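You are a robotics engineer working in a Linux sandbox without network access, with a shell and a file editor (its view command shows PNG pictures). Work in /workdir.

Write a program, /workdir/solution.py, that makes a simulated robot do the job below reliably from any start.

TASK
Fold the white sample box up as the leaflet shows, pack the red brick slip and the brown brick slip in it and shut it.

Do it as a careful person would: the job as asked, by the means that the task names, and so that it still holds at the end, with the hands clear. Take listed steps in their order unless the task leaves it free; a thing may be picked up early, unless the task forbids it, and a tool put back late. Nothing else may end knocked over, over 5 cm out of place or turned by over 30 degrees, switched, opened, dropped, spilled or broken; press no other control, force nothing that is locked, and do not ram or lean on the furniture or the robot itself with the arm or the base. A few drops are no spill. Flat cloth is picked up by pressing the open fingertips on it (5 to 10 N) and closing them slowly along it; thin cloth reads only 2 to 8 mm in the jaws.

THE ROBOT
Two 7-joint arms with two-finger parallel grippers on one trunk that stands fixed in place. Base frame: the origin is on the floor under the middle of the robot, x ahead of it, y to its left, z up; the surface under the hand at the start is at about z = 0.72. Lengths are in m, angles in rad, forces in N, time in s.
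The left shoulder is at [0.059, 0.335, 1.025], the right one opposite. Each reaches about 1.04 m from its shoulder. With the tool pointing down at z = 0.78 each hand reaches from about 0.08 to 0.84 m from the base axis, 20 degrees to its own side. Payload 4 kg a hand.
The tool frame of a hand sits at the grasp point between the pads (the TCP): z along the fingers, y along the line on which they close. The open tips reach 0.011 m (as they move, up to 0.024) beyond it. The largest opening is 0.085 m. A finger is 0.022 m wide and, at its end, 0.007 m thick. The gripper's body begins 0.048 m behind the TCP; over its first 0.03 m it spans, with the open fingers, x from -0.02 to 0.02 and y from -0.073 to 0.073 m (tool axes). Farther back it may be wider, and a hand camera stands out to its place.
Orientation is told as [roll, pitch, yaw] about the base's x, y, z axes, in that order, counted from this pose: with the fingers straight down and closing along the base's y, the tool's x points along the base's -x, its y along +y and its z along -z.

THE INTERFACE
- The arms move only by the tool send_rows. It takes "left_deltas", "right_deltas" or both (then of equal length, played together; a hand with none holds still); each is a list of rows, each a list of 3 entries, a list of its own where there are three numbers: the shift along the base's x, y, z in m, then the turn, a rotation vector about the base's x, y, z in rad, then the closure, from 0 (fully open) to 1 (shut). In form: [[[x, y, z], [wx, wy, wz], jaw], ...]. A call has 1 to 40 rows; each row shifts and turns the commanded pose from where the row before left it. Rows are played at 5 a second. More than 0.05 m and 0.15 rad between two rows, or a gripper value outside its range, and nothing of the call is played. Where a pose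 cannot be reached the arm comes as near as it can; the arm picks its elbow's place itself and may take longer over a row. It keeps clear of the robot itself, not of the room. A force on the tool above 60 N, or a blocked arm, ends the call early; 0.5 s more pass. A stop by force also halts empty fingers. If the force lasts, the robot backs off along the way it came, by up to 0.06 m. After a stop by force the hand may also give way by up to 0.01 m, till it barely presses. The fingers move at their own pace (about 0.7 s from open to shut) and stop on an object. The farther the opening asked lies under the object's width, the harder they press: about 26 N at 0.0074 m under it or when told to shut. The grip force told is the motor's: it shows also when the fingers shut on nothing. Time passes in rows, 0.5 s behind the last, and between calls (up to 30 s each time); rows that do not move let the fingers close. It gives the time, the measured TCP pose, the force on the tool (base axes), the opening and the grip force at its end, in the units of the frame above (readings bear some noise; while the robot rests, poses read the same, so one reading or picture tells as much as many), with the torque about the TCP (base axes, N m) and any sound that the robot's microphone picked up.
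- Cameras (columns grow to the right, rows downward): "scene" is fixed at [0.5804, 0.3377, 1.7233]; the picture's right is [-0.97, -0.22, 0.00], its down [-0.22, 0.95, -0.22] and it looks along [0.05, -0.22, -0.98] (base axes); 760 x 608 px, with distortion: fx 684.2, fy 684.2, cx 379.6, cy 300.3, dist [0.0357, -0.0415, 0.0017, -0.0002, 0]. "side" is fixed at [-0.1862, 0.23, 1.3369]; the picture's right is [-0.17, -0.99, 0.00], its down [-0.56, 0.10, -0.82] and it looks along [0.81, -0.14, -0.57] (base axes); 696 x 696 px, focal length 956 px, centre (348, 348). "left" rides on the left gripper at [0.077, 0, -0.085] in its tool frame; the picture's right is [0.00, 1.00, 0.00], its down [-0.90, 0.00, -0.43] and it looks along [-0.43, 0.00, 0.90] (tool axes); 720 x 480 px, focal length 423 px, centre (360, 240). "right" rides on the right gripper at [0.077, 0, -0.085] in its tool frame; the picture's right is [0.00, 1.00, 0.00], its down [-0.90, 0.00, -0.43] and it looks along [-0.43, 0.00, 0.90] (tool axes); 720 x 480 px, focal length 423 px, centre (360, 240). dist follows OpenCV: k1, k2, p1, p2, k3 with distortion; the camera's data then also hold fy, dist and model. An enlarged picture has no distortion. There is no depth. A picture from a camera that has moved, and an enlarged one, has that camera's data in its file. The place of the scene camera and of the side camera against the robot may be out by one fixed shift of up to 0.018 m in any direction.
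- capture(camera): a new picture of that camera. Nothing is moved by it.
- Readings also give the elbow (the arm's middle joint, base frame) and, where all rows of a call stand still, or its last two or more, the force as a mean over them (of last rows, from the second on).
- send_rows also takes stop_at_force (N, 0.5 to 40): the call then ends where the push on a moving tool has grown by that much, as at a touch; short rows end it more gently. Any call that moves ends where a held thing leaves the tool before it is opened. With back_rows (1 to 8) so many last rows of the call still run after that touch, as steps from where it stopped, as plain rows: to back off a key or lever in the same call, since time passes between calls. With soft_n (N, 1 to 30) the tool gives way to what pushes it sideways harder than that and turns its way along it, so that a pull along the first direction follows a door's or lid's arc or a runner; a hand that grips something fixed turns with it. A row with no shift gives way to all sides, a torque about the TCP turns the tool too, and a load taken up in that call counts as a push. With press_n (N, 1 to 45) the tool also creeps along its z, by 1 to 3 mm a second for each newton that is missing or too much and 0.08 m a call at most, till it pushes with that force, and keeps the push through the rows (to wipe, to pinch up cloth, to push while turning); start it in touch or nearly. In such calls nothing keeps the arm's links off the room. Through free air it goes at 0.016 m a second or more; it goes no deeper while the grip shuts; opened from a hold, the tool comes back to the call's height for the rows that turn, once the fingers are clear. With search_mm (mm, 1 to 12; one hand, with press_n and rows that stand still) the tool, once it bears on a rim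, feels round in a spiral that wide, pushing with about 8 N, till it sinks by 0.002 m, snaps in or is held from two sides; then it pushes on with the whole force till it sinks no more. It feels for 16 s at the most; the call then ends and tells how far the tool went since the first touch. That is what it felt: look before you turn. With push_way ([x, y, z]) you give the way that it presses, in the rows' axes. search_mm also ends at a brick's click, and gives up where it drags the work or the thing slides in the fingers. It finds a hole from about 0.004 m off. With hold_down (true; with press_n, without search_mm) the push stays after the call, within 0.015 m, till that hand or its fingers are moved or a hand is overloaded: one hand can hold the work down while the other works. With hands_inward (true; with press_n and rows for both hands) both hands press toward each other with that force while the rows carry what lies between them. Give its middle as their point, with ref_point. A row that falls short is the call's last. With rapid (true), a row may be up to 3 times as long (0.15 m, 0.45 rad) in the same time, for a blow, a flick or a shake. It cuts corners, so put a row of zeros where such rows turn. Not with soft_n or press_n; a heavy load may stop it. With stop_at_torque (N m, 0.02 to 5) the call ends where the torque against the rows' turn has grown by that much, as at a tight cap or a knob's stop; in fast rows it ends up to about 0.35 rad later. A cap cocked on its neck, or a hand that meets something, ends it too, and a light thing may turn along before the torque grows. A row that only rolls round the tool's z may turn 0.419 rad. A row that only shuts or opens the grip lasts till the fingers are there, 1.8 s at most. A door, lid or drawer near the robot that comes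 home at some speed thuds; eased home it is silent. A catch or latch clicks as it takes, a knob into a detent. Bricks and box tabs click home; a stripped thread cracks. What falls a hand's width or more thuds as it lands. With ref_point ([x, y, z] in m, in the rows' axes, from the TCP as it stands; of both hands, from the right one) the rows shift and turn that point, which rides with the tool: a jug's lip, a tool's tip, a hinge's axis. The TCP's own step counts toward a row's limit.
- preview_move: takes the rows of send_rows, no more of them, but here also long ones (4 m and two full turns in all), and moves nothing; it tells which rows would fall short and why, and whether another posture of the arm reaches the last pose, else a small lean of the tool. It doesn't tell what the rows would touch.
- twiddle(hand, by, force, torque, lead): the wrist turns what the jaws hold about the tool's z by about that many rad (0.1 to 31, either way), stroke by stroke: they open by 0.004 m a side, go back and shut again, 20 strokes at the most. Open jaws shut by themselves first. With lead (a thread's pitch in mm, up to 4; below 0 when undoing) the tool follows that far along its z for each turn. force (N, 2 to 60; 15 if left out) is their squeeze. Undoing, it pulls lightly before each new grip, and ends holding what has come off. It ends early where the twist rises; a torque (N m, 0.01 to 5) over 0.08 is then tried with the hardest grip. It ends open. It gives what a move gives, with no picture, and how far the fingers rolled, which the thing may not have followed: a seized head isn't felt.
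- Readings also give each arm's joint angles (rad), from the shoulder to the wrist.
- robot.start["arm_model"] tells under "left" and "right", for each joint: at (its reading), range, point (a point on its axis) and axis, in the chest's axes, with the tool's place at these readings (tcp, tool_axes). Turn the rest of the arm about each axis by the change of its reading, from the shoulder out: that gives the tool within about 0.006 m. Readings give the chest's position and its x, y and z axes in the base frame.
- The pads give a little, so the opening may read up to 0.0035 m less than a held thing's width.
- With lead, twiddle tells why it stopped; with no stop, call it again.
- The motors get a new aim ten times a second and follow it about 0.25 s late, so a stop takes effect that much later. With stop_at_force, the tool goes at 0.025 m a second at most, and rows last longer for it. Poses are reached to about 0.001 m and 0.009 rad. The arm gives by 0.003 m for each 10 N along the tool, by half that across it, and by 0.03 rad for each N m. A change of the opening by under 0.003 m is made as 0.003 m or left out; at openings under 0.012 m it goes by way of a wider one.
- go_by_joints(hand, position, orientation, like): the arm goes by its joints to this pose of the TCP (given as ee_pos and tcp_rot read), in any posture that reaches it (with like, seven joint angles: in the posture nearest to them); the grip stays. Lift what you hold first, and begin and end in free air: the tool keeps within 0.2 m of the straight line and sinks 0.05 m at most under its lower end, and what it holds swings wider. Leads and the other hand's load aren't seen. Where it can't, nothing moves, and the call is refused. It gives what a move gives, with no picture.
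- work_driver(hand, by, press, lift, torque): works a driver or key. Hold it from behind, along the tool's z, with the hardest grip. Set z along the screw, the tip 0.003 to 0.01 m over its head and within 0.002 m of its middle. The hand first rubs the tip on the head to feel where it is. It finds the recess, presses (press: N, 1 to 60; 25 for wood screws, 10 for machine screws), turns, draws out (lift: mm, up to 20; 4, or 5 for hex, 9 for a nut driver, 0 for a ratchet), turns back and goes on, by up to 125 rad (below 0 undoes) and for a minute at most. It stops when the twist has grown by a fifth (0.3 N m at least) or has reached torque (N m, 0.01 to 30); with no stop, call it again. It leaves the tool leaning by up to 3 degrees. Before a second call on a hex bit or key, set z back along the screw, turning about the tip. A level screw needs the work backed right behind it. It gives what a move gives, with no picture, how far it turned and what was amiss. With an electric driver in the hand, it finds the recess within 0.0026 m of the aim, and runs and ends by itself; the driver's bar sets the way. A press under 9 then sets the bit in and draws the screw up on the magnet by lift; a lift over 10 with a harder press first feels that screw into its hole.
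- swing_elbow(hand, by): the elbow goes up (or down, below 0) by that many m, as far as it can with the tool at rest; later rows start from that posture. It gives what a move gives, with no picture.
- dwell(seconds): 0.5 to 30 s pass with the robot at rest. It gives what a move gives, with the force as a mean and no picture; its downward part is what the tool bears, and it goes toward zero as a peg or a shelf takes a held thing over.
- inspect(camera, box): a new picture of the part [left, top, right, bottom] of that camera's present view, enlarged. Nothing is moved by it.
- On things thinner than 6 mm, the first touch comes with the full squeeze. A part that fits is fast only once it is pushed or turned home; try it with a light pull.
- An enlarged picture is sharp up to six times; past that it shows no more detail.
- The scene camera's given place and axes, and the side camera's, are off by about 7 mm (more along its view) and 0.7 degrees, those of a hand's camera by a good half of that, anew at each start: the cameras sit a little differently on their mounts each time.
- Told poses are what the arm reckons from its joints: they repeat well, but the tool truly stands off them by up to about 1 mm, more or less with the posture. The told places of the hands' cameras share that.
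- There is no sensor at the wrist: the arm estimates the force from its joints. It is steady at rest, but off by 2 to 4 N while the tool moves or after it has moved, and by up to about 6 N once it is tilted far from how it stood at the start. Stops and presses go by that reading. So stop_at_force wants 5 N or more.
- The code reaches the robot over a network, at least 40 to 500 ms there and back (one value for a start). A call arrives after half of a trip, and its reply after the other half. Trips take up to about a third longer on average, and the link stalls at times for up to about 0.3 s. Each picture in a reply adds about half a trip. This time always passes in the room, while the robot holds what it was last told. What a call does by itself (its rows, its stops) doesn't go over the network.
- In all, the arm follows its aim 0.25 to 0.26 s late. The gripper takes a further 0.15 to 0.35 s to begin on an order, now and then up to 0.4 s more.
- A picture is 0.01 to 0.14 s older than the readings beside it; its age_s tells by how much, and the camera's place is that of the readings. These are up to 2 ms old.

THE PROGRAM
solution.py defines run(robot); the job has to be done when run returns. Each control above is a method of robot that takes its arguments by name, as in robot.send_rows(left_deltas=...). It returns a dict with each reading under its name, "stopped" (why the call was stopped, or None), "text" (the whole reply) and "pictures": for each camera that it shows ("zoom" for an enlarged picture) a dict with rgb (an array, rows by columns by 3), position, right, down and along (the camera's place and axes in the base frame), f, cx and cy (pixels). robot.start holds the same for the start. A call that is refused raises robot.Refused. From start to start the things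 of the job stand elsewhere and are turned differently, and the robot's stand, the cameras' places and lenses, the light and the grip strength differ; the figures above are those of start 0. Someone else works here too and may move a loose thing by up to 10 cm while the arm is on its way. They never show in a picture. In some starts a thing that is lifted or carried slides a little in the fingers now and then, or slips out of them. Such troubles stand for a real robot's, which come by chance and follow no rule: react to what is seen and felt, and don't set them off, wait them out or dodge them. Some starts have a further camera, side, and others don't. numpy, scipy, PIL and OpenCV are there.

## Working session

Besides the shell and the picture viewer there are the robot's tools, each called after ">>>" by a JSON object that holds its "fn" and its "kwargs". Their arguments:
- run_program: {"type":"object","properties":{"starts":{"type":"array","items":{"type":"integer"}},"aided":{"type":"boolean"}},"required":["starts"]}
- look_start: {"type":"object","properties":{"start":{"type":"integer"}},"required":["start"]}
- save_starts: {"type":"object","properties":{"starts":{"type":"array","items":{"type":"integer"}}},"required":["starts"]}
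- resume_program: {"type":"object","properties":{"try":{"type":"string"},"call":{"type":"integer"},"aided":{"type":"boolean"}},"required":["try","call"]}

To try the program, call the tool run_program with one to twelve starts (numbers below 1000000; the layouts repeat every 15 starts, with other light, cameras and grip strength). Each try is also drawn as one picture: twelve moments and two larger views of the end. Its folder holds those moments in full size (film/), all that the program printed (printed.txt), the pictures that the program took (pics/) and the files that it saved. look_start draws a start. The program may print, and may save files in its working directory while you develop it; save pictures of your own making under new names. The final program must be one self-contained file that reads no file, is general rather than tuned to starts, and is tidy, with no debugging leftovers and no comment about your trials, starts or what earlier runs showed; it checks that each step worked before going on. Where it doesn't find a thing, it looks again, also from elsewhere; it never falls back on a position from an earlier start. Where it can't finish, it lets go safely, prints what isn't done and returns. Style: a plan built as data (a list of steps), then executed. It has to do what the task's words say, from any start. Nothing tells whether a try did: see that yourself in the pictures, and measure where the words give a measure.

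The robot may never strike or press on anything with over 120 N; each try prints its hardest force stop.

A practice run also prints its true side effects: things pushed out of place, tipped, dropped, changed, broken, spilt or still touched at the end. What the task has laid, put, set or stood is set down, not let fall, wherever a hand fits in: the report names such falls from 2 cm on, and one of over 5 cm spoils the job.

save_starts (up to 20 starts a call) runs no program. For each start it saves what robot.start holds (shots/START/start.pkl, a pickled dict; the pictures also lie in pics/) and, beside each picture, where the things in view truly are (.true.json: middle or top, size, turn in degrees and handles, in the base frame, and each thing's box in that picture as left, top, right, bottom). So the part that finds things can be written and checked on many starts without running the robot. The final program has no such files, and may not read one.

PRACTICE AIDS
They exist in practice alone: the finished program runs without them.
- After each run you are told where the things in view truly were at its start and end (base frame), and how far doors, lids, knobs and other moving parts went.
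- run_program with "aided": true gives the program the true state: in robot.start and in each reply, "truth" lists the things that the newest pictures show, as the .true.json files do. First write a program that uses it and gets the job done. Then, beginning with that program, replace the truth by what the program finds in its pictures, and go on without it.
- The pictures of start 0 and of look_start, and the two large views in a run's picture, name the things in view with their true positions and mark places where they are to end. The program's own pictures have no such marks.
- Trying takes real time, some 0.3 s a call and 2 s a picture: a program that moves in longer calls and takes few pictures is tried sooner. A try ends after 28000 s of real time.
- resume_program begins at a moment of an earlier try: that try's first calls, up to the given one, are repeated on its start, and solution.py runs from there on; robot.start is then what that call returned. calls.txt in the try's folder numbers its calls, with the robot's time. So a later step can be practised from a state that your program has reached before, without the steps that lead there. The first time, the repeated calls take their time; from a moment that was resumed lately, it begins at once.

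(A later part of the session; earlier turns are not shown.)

>>> {"fn": "run_program", "kwargs": {"starts": [301,313,317,335,352,369,386,404], "aided": true}}

```text
start 301: the program ran to its end; ended at 567 s after 239 calls; force stops 0; side effects: none; picture: runs/069_start301/film.png
truly, at the start (base frame, m): white sample box middle [0.573, 0.022, 0.721], turned -76.0 degrees; red brick slip middle [0.345, 0.044, 0.73], turned -160.0 degrees; white sample box inside top [0.574, 0.022, 0.723], turned -76.0 degrees; brown brick slip middle [0.336, -0.087, 0.73], turned -149.0 degrees; leaflet middle [0.707, -0.273, 0.853], turned -174.0 degrees; white sample box left side middle [0.548, 0.12, 0.721], turned to 0.0 degrees (shut 90.0, open 0.0); white sample box left front ear middle [0.456, 0.097, 0.721], turned to 0.0 degrees (shut 90.0, open 0.0); white sample box right front ear middle [0.505, -0.099, 0.721], turned to 0.0 degrees (shut 90.0, open 0.0); white sample box left back ear middle [0.638, 0.142, 0.721], turned to 0.0 degrees (shut 90.0, open 0.0); white sample box right side middle [0.597, -0.076, 0.721], turned to 0.0 degrees (shut 90.0, open 0.0); white sample box front wall middle [0.482, -0.001, 0.721], turned to -0.0 degrees (shut 90.0, open 0.0); white sample box wall top middle [0.459, -0.007, 0.721], turned to 0.0 degrees (shut 90.0, open 0.0); white sample box back wall middle [0.663, 0.045, 0.721], turned to -0.0 degrees (shut 90.0, open 0.0); white sample box inner wall middle [0.438, -0.012, 0.721], turned to 0.0 degrees (shut 90.0, open 0.0); white sample box left lid wing middle [0.729, 0.156, 0.721], turned to 0.0 degrees (shut 90.0, open 0.0); white sample box right back ear middle [0.687, -0.053, 0.721], turned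 to 0.0 degrees (shut 90.0, open 0.0)
truly, at the end (base frame, m): white sample box middle [0.381, -0.027, 0.721], turned -72.0 degrees; red brick slip middle [0.377, 0.01, 0.733], turned -161.0 degrees; white sample box inside top [0.383, -0.026, 0.723], turned -72.0 degrees; brown brick slip middle [0.4, -0.053, 0.733], turned -162.0 degrees; white sample box right lid wing middle [0.408, -0.098, 0.742], turned to 91.0 degrees (shut 90.0, open 0.0); white sample box right side middle [0.407, -0.104, 0.741], turned to 89.3 degrees (shut 90.0, open 0.0); white sample box right front ear middle [0.332, -0.104, 0.741], turned to 89.5 degrees (shut 90.0, open 0.0); white sample box wall top middle [0.314, -0.049, 0.761], turned to 87.5 degrees (shut 90.0, open 0.0); white sample box left back ear middle [0.43, 0.052, 0.741], turned to 89.7 degrees (shut 90.0, open 0.0); white sample box lid middle [0.386, -0.025, 0.757], turned to 92.4 degrees (shut 90.0, open 0.0); white sample box inner wall middle [0.317, -0.048, 0.742], turned to 91.4 degrees (shut 90.0, open 0.0); white sample box left lid wing middle [0.36, 0.047, 0.742], turned to 90.9 degrees (shut 90.0, open 0.0); white sample box front wall middle [0.311, -0.05, 0.741], turned to 89.2 degrees (shut 90.0, open 0.0); white sample box right back ear middle [0.467, -0.061, 0.741], turned to 89.7 degrees (shut 90.0, open 0.0); white sample box left side middle [0.355, 0.051, 0.741], turned to 89.3 degrees (shut 90.0, open 0.0); white sample box lid flap middle [0.321, -0.047, 0.739], turned to 87.9 degrees (shut 90.0, open 0.0)
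truly, parts that move: white sample box left side turns from 90 (shut) to 0 (open) degrees: 0 at the start, 0 to 161 on the way, 89.3 at the end; white sample box left front ear turns from 90 (shut) to 0 (open) degrees: 0 at the start, -77.5 to 151.6 on the way, 89.5 at the end; white sample box right front ear turns from 90 (shut) to 0 (open) degrees: 0 at the start, -78.9 to 155.5 on the way, 89.5 at the end; white sample box left back ear turns from 90 (shut) to 0 (open) degrees: 0 at the start, -77.4 to 161 on the way, 89.7 at the end; white sample box right side turns from 90 (shut) to 0 (open) degrees: 0 at the start, 0 to 161.4 on the way, 89.3 at the end; white sample box front wall turns from 90 (shut) to 0 (open) degrees: -0 at the start, -0.2 to 90.7 on the way, 89.2 at the end; white sample box wall top turns from 90 (shut) to 0 (open) degrees: 0 at the start, 0 to 91.6 on the way, 87.5 at the end; white sample box back wall turns from 90 (shut) to 0 (open) degrees: -0 at the start, -0.8 to 90.6 on the way, 90.4 at the end
left: []

start 313: the program ran to its end; ended at 566 s after 249 calls; force stops 0; side effects: none; picture: runs/069_start313/film.png
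truly, at the start (base frame, m): white sample box middle [0.587, 0.051, 0.721], turned -97.0 degrees; red brick slip middle [0.362, 0.084, 0.73], turned -149.0 degrees; white sample box inside top [0.589, 0.051, 0.723], turned -97.0 degrees; brown brick slip middle [0.397, -0.133, 0.73], turned -75.0 degrees; leaflet middle [0.73, -0.286, 0.853], turned -164.0 degrees; white sample box right side middle [0.574, -0.05, 0.721], turned to 0.0 degrees (shut 90.0, open 0.0); white sample box right back ear middle [0.666, -0.061, 0.721], turned to 0.0 degrees (shut 90.0, open 0.0); white sample box left front ear middle [0.506, 0.163, 0.721], turned to 0.0 degrees (shut 90.0, open 0.0); white sample box inner wall middle [0.449, 0.069, 0.721], turned to 0.0 degrees (shut 90.0, open 0.0); white sample box right front ear middle [0.48, -0.037, 0.721], turned to 0.0 degrees (shut 90.0, open 0.0); white sample box wall top middle [0.471, 0.066, 0.721], turned to 0.0 degrees (shut 90.0, open 0.0); white sample box front wall middle [0.494, 0.063, 0.721], turned to -0.0 degrees (shut 90.0, open 0.0); white sample box right lid wing middle [0.758, -0.064, 0.721], turned to 0.0 degrees (shut 90.0, open 0.0); white sample box left side middle [0.6, 0.151, 0.721], turned to 0.0 degrees (shut 90.0, open 0.0); white sample box back wall middle [0.68, 0.039, 0.721], turned to -0.0 degrees (shut 90.0, open 0.0); white sample box left back ear middle [0.692, 0.139, 0.721], turned to 0.0 degrees (shut 90.0, open 0.0)
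truly, at the end (base frame, m): white sample box middle [0.407, 0.087, 0.721], turned -93.0 degrees; red brick slip middle [0.415, 0.122, 0.733], turned 175.0 degrees; white sample box inside top [0.409, 0.087, 0.723], turned -93.0 degrees; brown brick slip middle [0.41, 0.055, 0.733], turned -3.0 degrees; white sample box right lid wing middle [0.407, 0.01, 0.747], turned to 90.8 degrees (shut 90.0, open 0.0); white sample box right side middle [0.402, 0.005, 0.741], turned to 89.1 degrees (shut 90.0, open 0.0); white sample box left back ear middle [0.481, 0.142, 0.741], turned to 89.2 degrees (shut 90.0, open 0.0); white sample box right back ear middle [0.475, 0.023, 0.741], turned to 89.2 degrees (shut 90.0, open 0.0); white sample box lid middle [0.414, 0.086, 0.762], turned to 92.1 degrees (shut 90.0, open 0.0); white sample box right front ear middle [0.333, 0.033, 0.741], turned to 89.5 degrees (shut 90.0, open 0.0); white sample box left lid wing middle [0.416, 0.163, 0.747], turned to 90.7 degrees (shut 90.0, open 0.0); white sample box left side middle [0.412, 0.169, 0.741], turned to 89.1 degrees (shut 90.0, open 0.0); white sample box wall top middle [0.336, 0.091, 0.761], turned to 86.1 degrees (shut 90.0, open 0.0); white sample box back wall middle [0.482, 0.083, 0.741], turned to 86.6 degrees (shut 90.0, open 0.0); white sample box lid flap middle [0.344, 0.09, 0.748], turned to 86.8 degrees (shut 90.0, open 0.0); white sample box inner wall middle [0.34, 0.091, 0.742], turned to 92.9 degrees (shut 90.0, open 0.0)
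truly, parts that move: white sample box right side turns from 90 (shut) to 0 (open) degrees: 0 at the start, 0 to 161 on the way, 89.1 at the end; white sample box right back ear turns from 90 (shut) to 0 (open) degrees: 0 at the start, -77.5 to 161.8 on the way, 89.2 at the end; white sample box left front ear turns from 90 (shut) to 0 (open) degrees: 0 at the start, -78.9 to 153.6 on the way, 89.5 at the end; white sample box inner wall turns from 90 (shut) to 0 (open) degrees: 0 at the start, 0 to 136 on the way, 92.9 at the end; white sample box right front ear turns from 90 (shut) to 0 (open) degrees: 0 at the start, -77.5 to 155.4 on the way, 89.5 at the end; white sample box wall top turns from 90 (shut) to 0 (open) degrees: 0 at the start, 0 to 90.6 on the way, 86.1 at the end; white sample box front wall turns from 90 (shut) to 0 (open) degrees: -0 at the start, -0.1 to 90.8 on the way, 89.2 at the end; white sample box right lid wing turns from 90 (shut) to 0 (open) degrees: 0 at the start, 0 to 172 on the way, 90.8 at the end
left: []

start 317: the program ran to its end; ended at 639 s after 284 calls; force stops 0; side effects: none; picture: runs/069_start317/film.png
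truly, at the start (base frame, m): white sample box middle [0.596, 0.158, 0.721], turned -73.0 degrees; red brick slip middle [0.381, -0.023, 0.73], turned 143.0 degrees; white sample box inside top [0.598, 0.158, 0.723], turned -73.0 degrees; brown brick slip middle [0.522, -0.074, 0.73], turned 40.0 degrees; white sample box left front ear middle [0.475, 0.225, 0.721], turned to 0.0 degrees (shut 90.0, open 0.0); white sample box left side middle [0.566, 0.254, 0.721], turned to 0.0 degrees (shut 90.0, open 0.0); white sample box right front ear middle [0.536, 0.033, 0.721], turned to 0.0 degrees (shut 90.0, open 0.0); leaflet middle [0.806, -0.144, 0.853], turned -134.0 degrees; white sample box front wall middle [0.506, 0.129, 0.721], turned to -0.0 degrees (shut 90.0, open 0.0); white sample box wall top middle [0.485, 0.123, 0.721], turned to 0.0 degrees (shut 90.0, open 0.0); white sample box inner wall middle [0.463, 0.116, 0.721], turned to 0.0 degrees (shut 90.0, open 0.0); white sample box right side middle [0.626, 0.061, 0.721], turned to 0.0 degrees (shut 90.0, open 0.0); white sample box left back ear middle [0.654, 0.282, 0.721], turned to 0.0 degrees (shut 90.0, open 0.0); white sample box back wall middle [0.685, 0.186, 0.721], turned to -0.0 degrees (shut 90.0, open 0.0); white sample box right back ear middle [0.715, 0.089, 0.721], turned to 0.0 degrees (shut 90.0, open 0.0); white sample box left lid wing middle [0.745, 0.3, 0.721], turned to 0.0 degrees (shut 90.0, open 0.0)
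truly, at the end (base frame, m): white sample box middle [0.41, 0.068, 0.721], turned -72.0 degrees; red brick slip middle [0.406, 0.104, 0.733], turned -163.0 degrees; white sample box inside top [0.411, 0.069, 0.723], turned -72.0 degrees; brown brick slip middle [0.426, 0.04, 0.733], turned 18.0 degrees; white sample box wall top middle [0.342, 0.046, 0.761], turned to 77.7 degrees (shut 90.0, open 0.0); white sample box right front ear middle [0.36, -0.008, 0.741], turned to 89.5 degrees (shut 90.0, open 0.0); white sample box left back ear middle [0.459, 0.147, 0.741], turned to 89.7 degrees (shut 90.0, open 0.0); white sample box inner wall middle [0.346, 0.048, 0.743], turned to 101.0 degrees (shut 90.0, open 0.0); white sample box front wall middle [0.339, 0.045, 0.741], turned to 89.4 degrees (shut 90.0, open 0.0); white sample box lid flap middle [0.349, 0.049, 0.741], turned to 89.2 degrees (shut 90.0, open 0.0); white sample box left lid wing middle [0.388, 0.142, 0.744], turned to 89.8 degrees (shut 90.0, open 0.0); white sample box lid middle [0.414, 0.07, 0.759], turned to 91.2 degrees (shut 90.0, open 0.0); white sample box left side middle [0.384, 0.146, 0.741], turned to 89.1 degrees (shut 90.0, open 0.0); white sample box right lid wing middle [0.436, -0.004, 0.744], turned to 91.4 degrees (shut 90.0, open 0.0); white sample box right side middle [0.435, -0.009, 0.741], turned to 89.1 degrees (shut 90.0, open 0.0); white sample box back wall middle [0.48, 0.091, 0.741], turned to 90.4 degrees (shut 90.0, open 0.0)
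truly, parts that move: white sample box left front ear turns from 90 (shut) to 0 (open) degrees: 0 at the start, -77.9 to 153 on the way, 89.5 at the end; white sample box left side turns from 90 (shut) to 0 (open) degrees: 0 at the start, 0 to 161.1 on the way, 89.1 at the end; white sample box right front ear turns from 90 (shut) to 0 (open) degrees: 0 at the start, -78.9 to 156 on the way, 89.5 at the end; white sample box front wall turns from 90 (shut) to 0 (open) degrees: -0 at the start, -0.2 to 91.7 on the way, 89.4 at the end; white sample box wall top turns from 90 (shut) to 0 (open) degrees: 0 at the start, 0 to 81.9 on the way, 77.7 at the end; white sample box inner wall turns from 90 (shut) to 0 (open) degrees: 0 at the start, 0 to 124 on the way, 101 at the end; white sample box right side turns from 90 (shut) to 0 (open) degrees: 0 at the start, 0 to 161.4 on the way, 89.1 at the end; white sample box left back ear turns from 90 (shut) to 0 (open) degrees: 0 at the start, -77.8 to 161.6 on the way, 89.7 at the end
roll the front over the ears and lock it: the tabs did not click home
roll the front over the ears and lock it: the tabs did not click home
left: []

start 335: the program ran to its end; ended at 731 s after 280 calls; force stops 0; side effects: none; picture: runs/069_start335/film.png
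truly, at the start (base frame, m): white sample box middle [0.547, 0.174, 0.721], turned -63.0 degrees; red brick slip middle [0.359, 0.036, 0.73], turned 14.0 degrees; white sample box inside top [0.548, 0.175, 0.723], turned -63.0 degrees; brown brick slip middle [0.58, -0.096, 0.73], turned -95.0 degrees; white sample box right front ear middle [0.509, 0.041, 0.721], turned to 0.0 degrees (shut 90.0, open 0.0); white sample box left side middle [0.5, 0.264, 0.721], turned to 0.0 degrees (shut 90.0, open 0.0); white sample box left front ear middle [0.416, 0.22, 0.721], turned to 0.0 degrees (shut 90.0, open 0.0); white sample box right side middle [0.593, 0.084, 0.721], turned to 0.0 degrees (shut 90.0, open 0.0); white sample box left back ear middle [0.583, 0.306, 0.721], turned to 0.0 degrees (shut 90.0, open 0.0); white sample box inner wall middle [0.423, 0.11, 0.721], turned to 0.0 degrees (shut 90.0, open 0.0); white sample box wall top middle [0.443, 0.12, 0.721], turned to 0.0 degrees (shut 90.0, open 0.0); white sample box front wall middle [0.463, 0.131, 0.721], turned to -0.0 degrees (shut 90.0, open 0.0); white sample box back wall middle [0.63, 0.217, 0.721], turned to -0.0 degrees (shut 90.0, open 0.0); white sample box left lid wing middle [0.668, 0.34, 0.721], turned to 0.0 degrees (shut 90.0, open 0.0); white sample box right back ear middle [0.676, 0.127, 0.721], turned to 0.0 degrees (shut 90.0, open 0.0); white sample box lid middle [0.708, 0.258, 0.721], turned to 0.0 degrees (shut 90.0, open 0.0)
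truly, at the end (base frame, m): white sample box middle [0.389, 0.065, 0.721], turned -59.0 degrees; red brick slip middle [0.373, 0.099, 0.733], turned 30.0 degrees; white sample box inside top [0.391, 0.066, 0.723], turned -59.0 degrees; brown brick slip middle [0.411, 0.043, 0.733], turned -149.0 degrees; white sample box wall top middle [0.328, 0.029, 0.761], turned to 88.9 degrees (shut 90.0, open 0.0); white sample box right front ear middle [0.357, -0.02, 0.741], turned to 89.5 degrees (shut 90.0, open 0.0); white sample box lid flap middle [0.335, 0.033, 0.745], turned to 86.0 degrees (shut 90.0, open 0.0); white sample box front wall middle [0.325, 0.027, 0.741], turned to 89.2 degrees (shut 90.0, open 0.0); white sample box inner wall middle [0.331, 0.031, 0.741], turned to 90.1 degrees (shut 90.0, open 0.0); white sample box lid middle [0.395, 0.069, 0.76], turned to 93.2 degrees (shut 90.0, open 0.0); white sample box left back ear middle [0.42, 0.152, 0.741], turned to 89.2 degrees (shut 90.0, open 0.0); white sample box right lid wing middle [0.432, 0.002, 0.746], turned to 93.2 degrees (shut 90.0, open 0.0); white sample box left front ear middle [0.299, 0.078, 0.741], turned to 89.5 degrees (shut 90.0, open 0.0); white sample box right side middle [0.431, -0.005, 0.741], turned to 90.1 degrees (shut 90.0, open 0.0); white sample box left lid wing middle [0.354, 0.133, 0.746], turned to 91.4 degrees (shut 90.0, open 0.0); white sample box back wall middle [0.454, 0.104, 0.741], turned to 86.7 degrees (shut 90.0, open 0.0)
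truly, parts that move: white sample box right front ear turns from 90 (shut) to 0 (open) degrees: 0 at the start, -78.9 to 153.1 on the way, 89.5 at the end; white sample box left side turns from 90 (shut) to 0 (open) degrees: 0 at the start, 0 to 159.6 on the way, 89.5 at the end; white sample box left front ear turns from 90 (shut) to 0 (open) degrees: 0 at the start, -70.4 to 151.3 on the way, 89.5 at the end; white sample box right side turns from 90 (shut) to 0 (open) degrees: 0 at the start, 0 to 161.4 on the way, 90.1 at the end; white sample box left back ear turns from 90 (shut) to 0 (open) degrees: 0 at the start, -70.6 to 160 on the way, 89.2 at the end; white sample box inner wall turns from 90 (shut) to 0 (open) degrees: 0 at the start, 0 to 138.1 on the way, 90.1 at the end; white sample box wall top turns from 90 (shut) to 0 (open) degrees: 0 at the start, 0 to 93.3 on the way, 88.9 at the end; white sample box front wall turns from 90 (shut) to 0 (open) degrees: -0 at the start, -0.2 to 90.8 on the way, 89.2 at the end
left: []

start 352: the program ran to its end; ended at 699 s after 286 calls; force stops 0; side effects: none; picture: runs/069_start352/film.png
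truly, at the start (base frame, m): white sample box middle [0.568, 0.129, 0.721], turned -18.0 degrees; red brick slip middle [0.374, 0.018, 0.73], turned 18.0 degrees; white sample box inside top [0.568, 0.13, 0.723], turned -18.0 degrees; brown brick slip middle [0.508, -0.111, 0.73], turned 176.0 degrees; white sample box left lid wing middle [0.536, 0.332, 0.721], turned to 0.0 degrees (shut 90.0, open 0.0); white sample box lid middle [0.623, 0.302, 0.721], turned to 0.0 degrees (shut 90.0, open 0.0); white sample box lid flap middle [0.648, 0.382, 0.721], turned to 0.0 degrees (shut 90.0, open 0.0); white sample box left back ear middle [0.5, 0.248, 0.721], turned to 0.0 degrees (shut 90.0, open 0.0); white sample box back wall middle [0.596, 0.218, 0.721], turned to -0.0 degrees (shut 90.0, open 0.0); white sample box inner wall middle [0.526, -0.004, 0.721], turned to 0.0 degrees (shut 90.0, open 0.0); white sample box right lid wing middle [0.711, 0.277, 0.721], turned to 0.0 degrees (shut 90.0, open 0.0); white sample box wall top middle [0.532, 0.017, 0.721], turned to 0.0 degrees (shut 90.0, open 0.0); white sample box right back ear middle [0.692, 0.187, 0.721], turned to 0.0 degrees (shut 90.0, open 0.0); white sample box front wall middle [0.539, 0.039, 0.721], turned to -0.0 degrees (shut 90.0, open 0.0); white sample box right front ear middle [0.635, 0.008, 0.721], turned to 0.0 degrees (shut 90.0, open 0.0); white sample box left side middle [0.471, 0.159, 0.721], turned to 0.0 degrees (shut 90.0, open 0.0)
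truly, at the end (base frame, m): white sample box middle [0.395, 0.077, 0.721], turned -55.0 degrees; red brick slip middle [0.38, 0.111, 0.733], turned 34.0 degrees; white sample box inside top [0.397, 0.078, 0.723], turned -55.0 degrees; brown brick slip middle [0.418, 0.055, 0.733], turned -145.0 degrees; white sample box wall top middle [0.337, 0.036, 0.761], turned to 76.4 degrees (shut 90.0, open 0.0); white sample box inner wall middle [0.34, 0.038, 0.743], turned to 102.3 degrees (shut 90.0, open 0.0); white sample box right front ear middle [0.37, -0.011, 0.741], turned to 89.5 degrees (shut 90.0, open 0.0); white sample box front wall middle [0.334, 0.034, 0.741], turned to 89.4 degrees (shut 90.0, open 0.0); white sample box lid flap middle [0.343, 0.04, 0.742], turned to 89.0 degrees (shut 90.0, open 0.0); white sample box lid middle [0.399, 0.08, 0.759], turned to 91.3 degrees (shut 90.0, open 0.0); white sample box left back ear middle [0.419, 0.166, 0.741], turned to 89.6 degrees (shut 90.0, open 0.0); white sample box left front ear middle [0.304, 0.083, 0.741], turned to 89.5 degrees (shut 90.0, open 0.0); white sample box right lid wing middle [0.441, 0.016, 0.744], turned to 92.3 degrees (shut 90.0, open 0.0); white sample box right side middle [0.442, 0.01, 0.741], turned to 89.1 degrees (shut 90.0, open 0.0); white sample box back wall middle [0.456, 0.12, 0.741], turned to 90.2 degrees (shut 90.0, open 0.0); white sample box left lid wing middle [0.353, 0.141, 0.744], turned to 90.7 degrees (shut 90.0, open 0.0)
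truly, parts that move: white sample box left lid wing turns from 90 (shut) to 0 (open) degrees: 0 at the start, 0 to 172 on the way, 90.7 at the end; white sample box lid turns from 90 (shut) to 0 (open) degrees: 0 at the start, -0.5 to 91.3 on the way, 91.3 at the end; white sample box lid flap turns from 90 (shut) to 0 (open) degrees: 0 at the start, -0.1 to 127.7 on the way, 89 at the end; white sample box left back ear turns from 90 (shut) to 0 (open) degrees: 0 at the start, -73.7 to 158.9 on the way, 89.6 at the end; white sample box back wall turns from 90 (shut) to 0 (open) degrees: -0 at the start, -0.7 to 90.6 on the way, 90.2 at the end; white sample box inner wall turns from 90 (shut) to 0 (open) degrees: 0 at the start, 0 to 126.7 on the way, 102.3 at the end; white sample box right lid wing turns from 90 (shut) to 0 (open) degrees: 0 at the start, 0 to 172 on the way, 92.3 at the end; white sample box wall top turns from 90 (shut) to 0 (open) degrees: 0 at the start, 0 to 80.6 on the way, 76.4 at the end
roll the front over the ears and lock it: the tabs did not click home
left: []

start 369: the program ran to its end; ended at 580 s after 286 calls; force stops 1, the hardest at 60 N; side effects: none; picture: runs/069_start369/film.png
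truly, at the start (base frame, m): white sample box middle [0.61, 0.088, 0.721], turned -47.0 degrees; red brick slip middle [0.414, -0.013, 0.73], turned -154.0 degrees; white sample box inside top [0.611, 0.089, 0.723], turned -47.0 degrees; brown brick slip middle [0.532, -0.107, 0.73], turned 170.0 degrees; white sample box left side middle [0.54, 0.162, 0.721], turned to 0.0 degrees (shut 90.0, open 0.0); white sample box left front ear middle [0.472, 0.096, 0.721], turned to 0.0 degrees (shut 90.0, open 0.0); white sample box left back ear middle [0.608, 0.225, 0.721], turned to 0.0 degrees (shut 90.0, open 0.0); white sample box right front ear middle [0.61, -0.05, 0.721], turned to 0.0 degrees (shut 90.0, open 0.0); white sample box inner wall middle [0.509, -0.007, 0.721], turned to 0.0 degrees (shut 90.0, open 0.0); white sample box wall top middle [0.525, 0.008, 0.721], turned to 0.0 degrees (shut 90.0, open 0.0); white sample box front wall middle [0.542, 0.024, 0.721], turned to -0.0 degrees (shut 90.0, open 0.0); white sample box back wall middle [0.678, 0.153, 0.721], turned to -0.0 degrees (shut 90.0, open 0.0); white sample box left lid wing middle [0.681, 0.282, 0.721], turned to 0.0 degrees (shut 90.0, open 0.0); white sample box lid middle [0.742, 0.213, 0.721], turned to 0.0 degrees (shut 90.0, open 0.0); white sample box right side middle [0.679, 0.015, 0.721], turned to 0.0 degrees (shut 90.0, open 0.0); white sample box right back ear middle [0.747, 0.079, 0.721], turned to 0.0 degrees (shut 90.0, open 0.0)
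truly, at the end (base frame, m): white sample box middle [0.414, 0.046, 0.721], turned -59.0 degrees; red brick slip middle [0.398, 0.08, 0.733], turned -150.0 degrees; white sample box inside top [0.415, 0.047, 0.723], turned -59.0 degrees; brown brick slip middle [0.433, 0.02, 0.733], turned -149.0 degrees; white sample box wall top middle [0.353, 0.009, 0.761], turned to 83.5 degrees (shut 90.0, open 0.0); white sample box lid flap middle [0.36, 0.014, 0.747], turned to 86.4 degrees (shut 90.0, open 0.0); white sample box right front ear middle [0.382, -0.04, 0.741], turned to 89.5 degrees (shut 90.0, open 0.0); white sample box front wall middle [0.35, 0.008, 0.741], turned to 89.2 degrees (shut 90.0, open 0.0); white sample box inner wall middle [0.356, 0.011, 0.742], turned to 95.4 degrees (shut 90.0, open 0.0); white sample box left back ear middle [0.444, 0.133, 0.741], turned to 89.2 degrees (shut 90.0, open 0.0); white sample box lid middle [0.42, 0.049, 0.761], turned to 92.7 degrees (shut 90.0, open 0.0); white sample box right lid wing middle [0.457, -0.018, 0.747], turned to 91.5 degrees (shut 90.0, open 0.0); white sample box left front ear middle [0.323, 0.059, 0.741], turned to 89.5 degrees (shut 90.0, open 0.0); white sample box right side middle [0.456, -0.025, 0.741], turned to 89.2 degrees (shut 90.0, open 0.0); white sample box left lid wing middle [0.378, 0.114, 0.747], turned to 89.5 degrees (shut 90.0, open 0.0); white sample box back wall middle [0.478, 0.084, 0.741], turned to 86.7 degrees (shut 90.0, open 0.0)
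truly, parts that move: white sample box left side turns from 90 (shut) to 0 (open) degrees: 0 at the start, 0 to 160.6 on the way, 88.8 at the end; white sample box left front ear turns from 90 (shut) to 0 (open) degrees: 0 at the start, -74.5 to 155 on the way, 89.5 at the end; white sample box left back ear turns from 90 (shut) to 0 (open) degrees: 0 at the start, -74.5 to 164.3 on the way, 89.2 at the end; white sample box right front ear turns from 90 (shut) to 0 (open) degrees: 0 at the start, -76.4 to 152 on the way, 89.5 at the end; white sample box inner wall turns from 90 (shut) to 0 (open) degrees: 0 at the start, 0 to 125 on the way, 95.4 at the end; white sample box wall top turns from 90 (shut) to 0 (open) degrees: 0 at the start, 0 to 86.6 on the way, 83.5 at the end; white sample box front wall turns from 90 (shut) to 0 (open) degrees: -0 at the start, -0.2 to 90.7 on the way, 89.2 at the end; white sample box back wall turns from 90 (shut) to 0 (open) degrees: -0 at the start, -0.7 to 90.7 on the way, 86.7 at the end
fold the right back ear in: stopped in row 24 (right hand): the force on the tool passed its limit at 60 N (the readings are from after the stop); the commanded pose is now the measured one
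pack the red slip: stopped in row 8 (left hand): the held thing left the tool; the commanded pose is now the measured one
left: []

start 386: the program ran to its end; ended at 695 s after 322 calls; force stops 0; side effects: none; picture: runs/069_start386/film.png
truly, at the start (base frame, m): white sample box middle [0.591, 0.161, 0.721], turned -72.0 degrees; red brick slip middle [0.413, 0.035, 0.73], turned -106.0 degrees; white sample box inside top [0.592, 0.161, 0.723], turned -72.0 degrees; brown brick slip middle [0.522, -0.185, 0.73], turned -135.0 degrees; white sample box left front ear middle [0.469, 0.227, 0.721], turned to 0.0 degrees (shut 90.0, open 0.0); white sample box left side middle [0.559, 0.257, 0.721], turned to 0.0 degrees (shut 90.0, open 0.0); white sample box front wall middle [0.502, 0.131, 0.721], turned to -0.0 degrees (shut 90.0, open 0.0); white sample box wall top middle [0.48, 0.124, 0.721], turned to 0.0 degrees (shut 90.0, open 0.0); white sample box inner wall middle [0.459, 0.117, 0.721], turned to 0.0 degrees (shut 90.0, open 0.0); white sample box left back ear middle [0.647, 0.286, 0.721], turned to 0.0 degrees (shut 90.0, open 0.0); white sample box right front ear middle [0.533, 0.035, 0.721], turned to 0.0 degrees (shut 90.0, open 0.0); white sample box back wall middle [0.68, 0.191, 0.721], turned to -0.0 degrees (shut 90.0, open 0.0); white sample box right side middle [0.623, 0.065, 0.721], turned to 0.0 degrees (shut 90.0, open 0.0); white sample box left lid wing middle [0.737, 0.306, 0.721], turned to 0.0 degrees (shut 90.0, open 0.0); white sample box lid middle [0.764, 0.219, 0.721], turned to 0.0 degrees (shut 90.0, open 0.0); white sample box right back ear middle [0.711, 0.095, 0.721], turned to 0.0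 degrees (shut 90.0, open 0.0)
truly, at the end (base frame, m): white sample box middle [0.416, 0.032, 0.721], turned -59.0 degrees; red brick slip middle [0.405, 0.065, 0.733], turned -150.0 degrees; white sample box inside top [0.418, 0.032, 0.723], turned -59.0 degrees; brown brick slip middle [0.435, 0.009, 0.733], turned -149.0 degrees; white sample box right lid wing middle [0.458, -0.033, 0.744], turned to 91.1 degrees (shut 90.0, open 0.0); white sample box right side middle [0.458, -0.039, 0.741], turned to 89.1 degrees (shut 90.0, open 0.0); white sample box right back ear middle [0.508, 0.016, 0.741], turned to 89.7 degrees (shut 90.0, open 0.0); white sample box left back ear middle [0.447, 0.119, 0.741], turned to 89.7 degrees (shut 90.0, open 0.0); white sample box lid middle [0.421, 0.034, 0.759], turned to 91.2 degrees (shut 90.0, open 0.0); white sample box back wall middle [0.48, 0.069, 0.741], turned to 90.4 degrees (shut 90.0, open 0.0); white sample box left lid wing middle [0.38, 0.099, 0.744], turned to 89.7 degrees (shut 90.0, open 0.0); white sample box left side middle [0.375, 0.102, 0.741], turned to 89.1 degrees (shut 90.0, open 0.0); white sample box right front ear middle [0.385, -0.054, 0.741], turned to 89.5 degrees (shut 90.0, open 0.0); white sample box wall top middle [0.355, -0.005, 0.761], turned to 76.7 degrees (shut 90.0, open 0.0); white sample box lid flap middle [0.361, -0.001, 0.741], turned to 89.2 degrees (shut 90.0, open 0.0); white sample box inner wall middle [0.359, -0.003, 0.743], turned to 102.0 degrees (shut 90.0, open 0.0)
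truly, parts that move: white sample box left front ear turns from 90 (shut) to 0 (open) degrees: 0 at the start, -77.4 to 152.4 on the way, 89.5 at the end; white sample box left side turns from 90 (shut) to 0 (open) degrees: 0 at the start, 0 to 161 on the way, 89.1 at the end; white sample box front wall turns from 90 (shut) to 0 (open) degrees: -0 at the start, -0.2 to 90.8 on the way, 89.4 at the end; white sample box wall top turns from 90 (shut) to 0 (open) degrees: 0 at the start, 0 to 81.5 on the way, 76.7 at the end; white sample box inner wall turns from 90 (shut) to 0 (open) degrees: 0 at the start, 0 to 124.8 on the way, 102 at the end; white sample box left back ear turns from 90 (shut) to 0 (open) degrees: 0 at the start, -77.4 to 163.4 on the way, 89.7 at the end; white sample box right front ear turns from 90 (shut) to 0 (open) degrees: 0 at the start, -78.9 to 151.4 on the way, 89.5 at the end; white sample box back wall turns from 90 (shut) to 0 (open) degrees: -0 at the start, -0.6 to 90.6 on the way, 90.4 at the end
roll the front over the ears and lock it: the tabs did not click home
roll the front over the ears and lock it: the tabs did not click home
left: []

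start 404: the program ran to its end; ended at 591 s after 288 calls; force stops 0; side effects: none; picture: runs/069_start404/film.png
truly, at the start (base frame, m): white sample box middle [0.623, 0.17, 0.721], turned -52.0 degrees; red brick slip middle [0.441, 0.029, 0.73], turned -149.0 degrees; white sample box inside top [0.625, 0.171, 0.723], turned -52.0 degrees; brown brick slip middle [0.747, -0.057, 0.73], turned 30.0 degrees; white sample box right front ear middle [0.61, 0.032, 0.721], turned to 0.0 degrees (shut 90.0, open 0.0); white sample box inner wall middle [0.513, 0.084, 0.721], turned to 0.0 degrees (shut 90.0, open 0.0); white sample box wall top middle [0.531, 0.098, 0.721], turned to 0.0 degrees (shut 90.0, open 0.0); white sample box front wall middle [0.549, 0.112, 0.721], turned to -0.0 degrees (shut 90.0, open 0.0); white sample box left side middle [0.561, 0.25, 0.721], turned to 0.0 degrees (shut 90.0, open 0.0); white sample box left back ear middle [0.635, 0.306, 0.721], turned to 0.0 degrees (shut 90.0, open 0.0); white sample box right side middle [0.685, 0.09, 0.721], turned to 0.0 degrees (shut 90.0, open 0.0); white sample box left front ear middle [0.486, 0.191, 0.721], turned to 0.0 degrees (shut 90.0, open 0.0); white sample box left lid wing middle [0.713, 0.356, 0.721], turned to 0.0 degrees (shut 90.0, open 0.0); white sample box back wall middle [0.697, 0.227, 0.721], turned to -0.0 degrees (shut 90.0, open 0.0); white sample box lid middle [0.767, 0.282, 0.721], turned to 0.0 degrees (shut 90.0, open 0.0); white sample box right back ear middle [0.759, 0.147, 0.721], turned to 0.0 degrees (shut 90.0, open 0.0)
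truly, at the end (base frame, m): white sample box middle [0.487, 0.021, 0.721], turned -44.0 degrees; red brick slip middle [0.465, 0.05, 0.733], turned -136.0 degrees; white sample box inside top [0.488, 0.022, 0.723], turned -44.0 degrees; brown brick slip middle [0.513, 0.002, 0.733], turned 46.0 degrees; white sample box wall top middle [0.437, -0.03, 0.761], turned to 80.4 degrees (shut 90.0, open 0.0); white sample box lid flap middle [0.443, -0.024, 0.747], turned to 86.5 degrees (shut 90.0, open 0.0); white sample box front wall middle [0.435, -0.032, 0.741], turned to 89.3 degrees (shut 90.0, open 0.0); white sample box inner wall middle [0.44, -0.027, 0.742], turned to 98.4 degrees (shut 90.0, open 0.0); white sample box right front ear middle [0.479, -0.07, 0.741], turned to 89.5 degrees (shut 90.0, open 0.0); white sample box left front ear middle [0.396, 0.01, 0.741], turned to 89.5 degrees (shut 90.0, open 0.0); white sample box lid middle [0.492, 0.026, 0.761], turned to 92.7 degrees (shut 90.0, open 0.0); white sample box left back ear middle [0.494, 0.113, 0.741], turned to 89.2 degrees (shut 90.0, open 0.0); white sample box left lid wing middle [0.435, 0.078, 0.747], turned to 89.6 degrees (shut 90.0, open 0.0); white sample box left side middle [0.429, 0.078, 0.741], turned to 89.1 degrees (shut 90.0, open 0.0); white sample box right lid wing middle [0.545, -0.03, 0.747], turned to 91.6 degrees (shut 90.0, open 0.0); white sample box back wall middle [0.54, 0.074, 0.741], turned to 86.7 degrees (shut 90.0, open 0.0)
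truly, parts that move: white sample box right front ear turns from 90 (shut) to 0 (open) degrees: 0 at the start, -76.8 to 153.3 on the way, 89.5 at the end; white sample box inner wall turns from 90 (shut) to 0 (open) degrees: 0 at the start, 0 to 124.2 on the way, 98.4 at the end; white sample box wall top turns from 90 (shut) to 0 (open) degrees: 0 at the start, 0 to 85.3 on the way, 80.4 at the end; white sample box front wall turns from 90 (shut) to 0 (open) degrees: -0 at the start, -0.2 to 90.8 on the way, 89.3 at the end; white sample box left side turns from 90 (shut) to 0 (open) degrees: 0 at the start, 0 to 160.9 on the way, 89.1 at the end; white sample box left back ear turns from 90 (shut) to 0 (open) degrees: 0 at the start, -76.5 to 161.6 on the way, 89.2 at the end; white sample box right side turns from 90 (shut) to 0 (open) degrees: 0 at the start, 0 to 160.9 on the way, 88.5 at the end; white sample box left front ear turns from 90 (shut) to 0 (open) degrees: 0 at the start, -76.5 to 151.6 on the way, 89.5 at the end
pack the brown slip: stopped in row 12 (right hand): the held thing left the tool; the commanded pose is now the measured one
left: []
```

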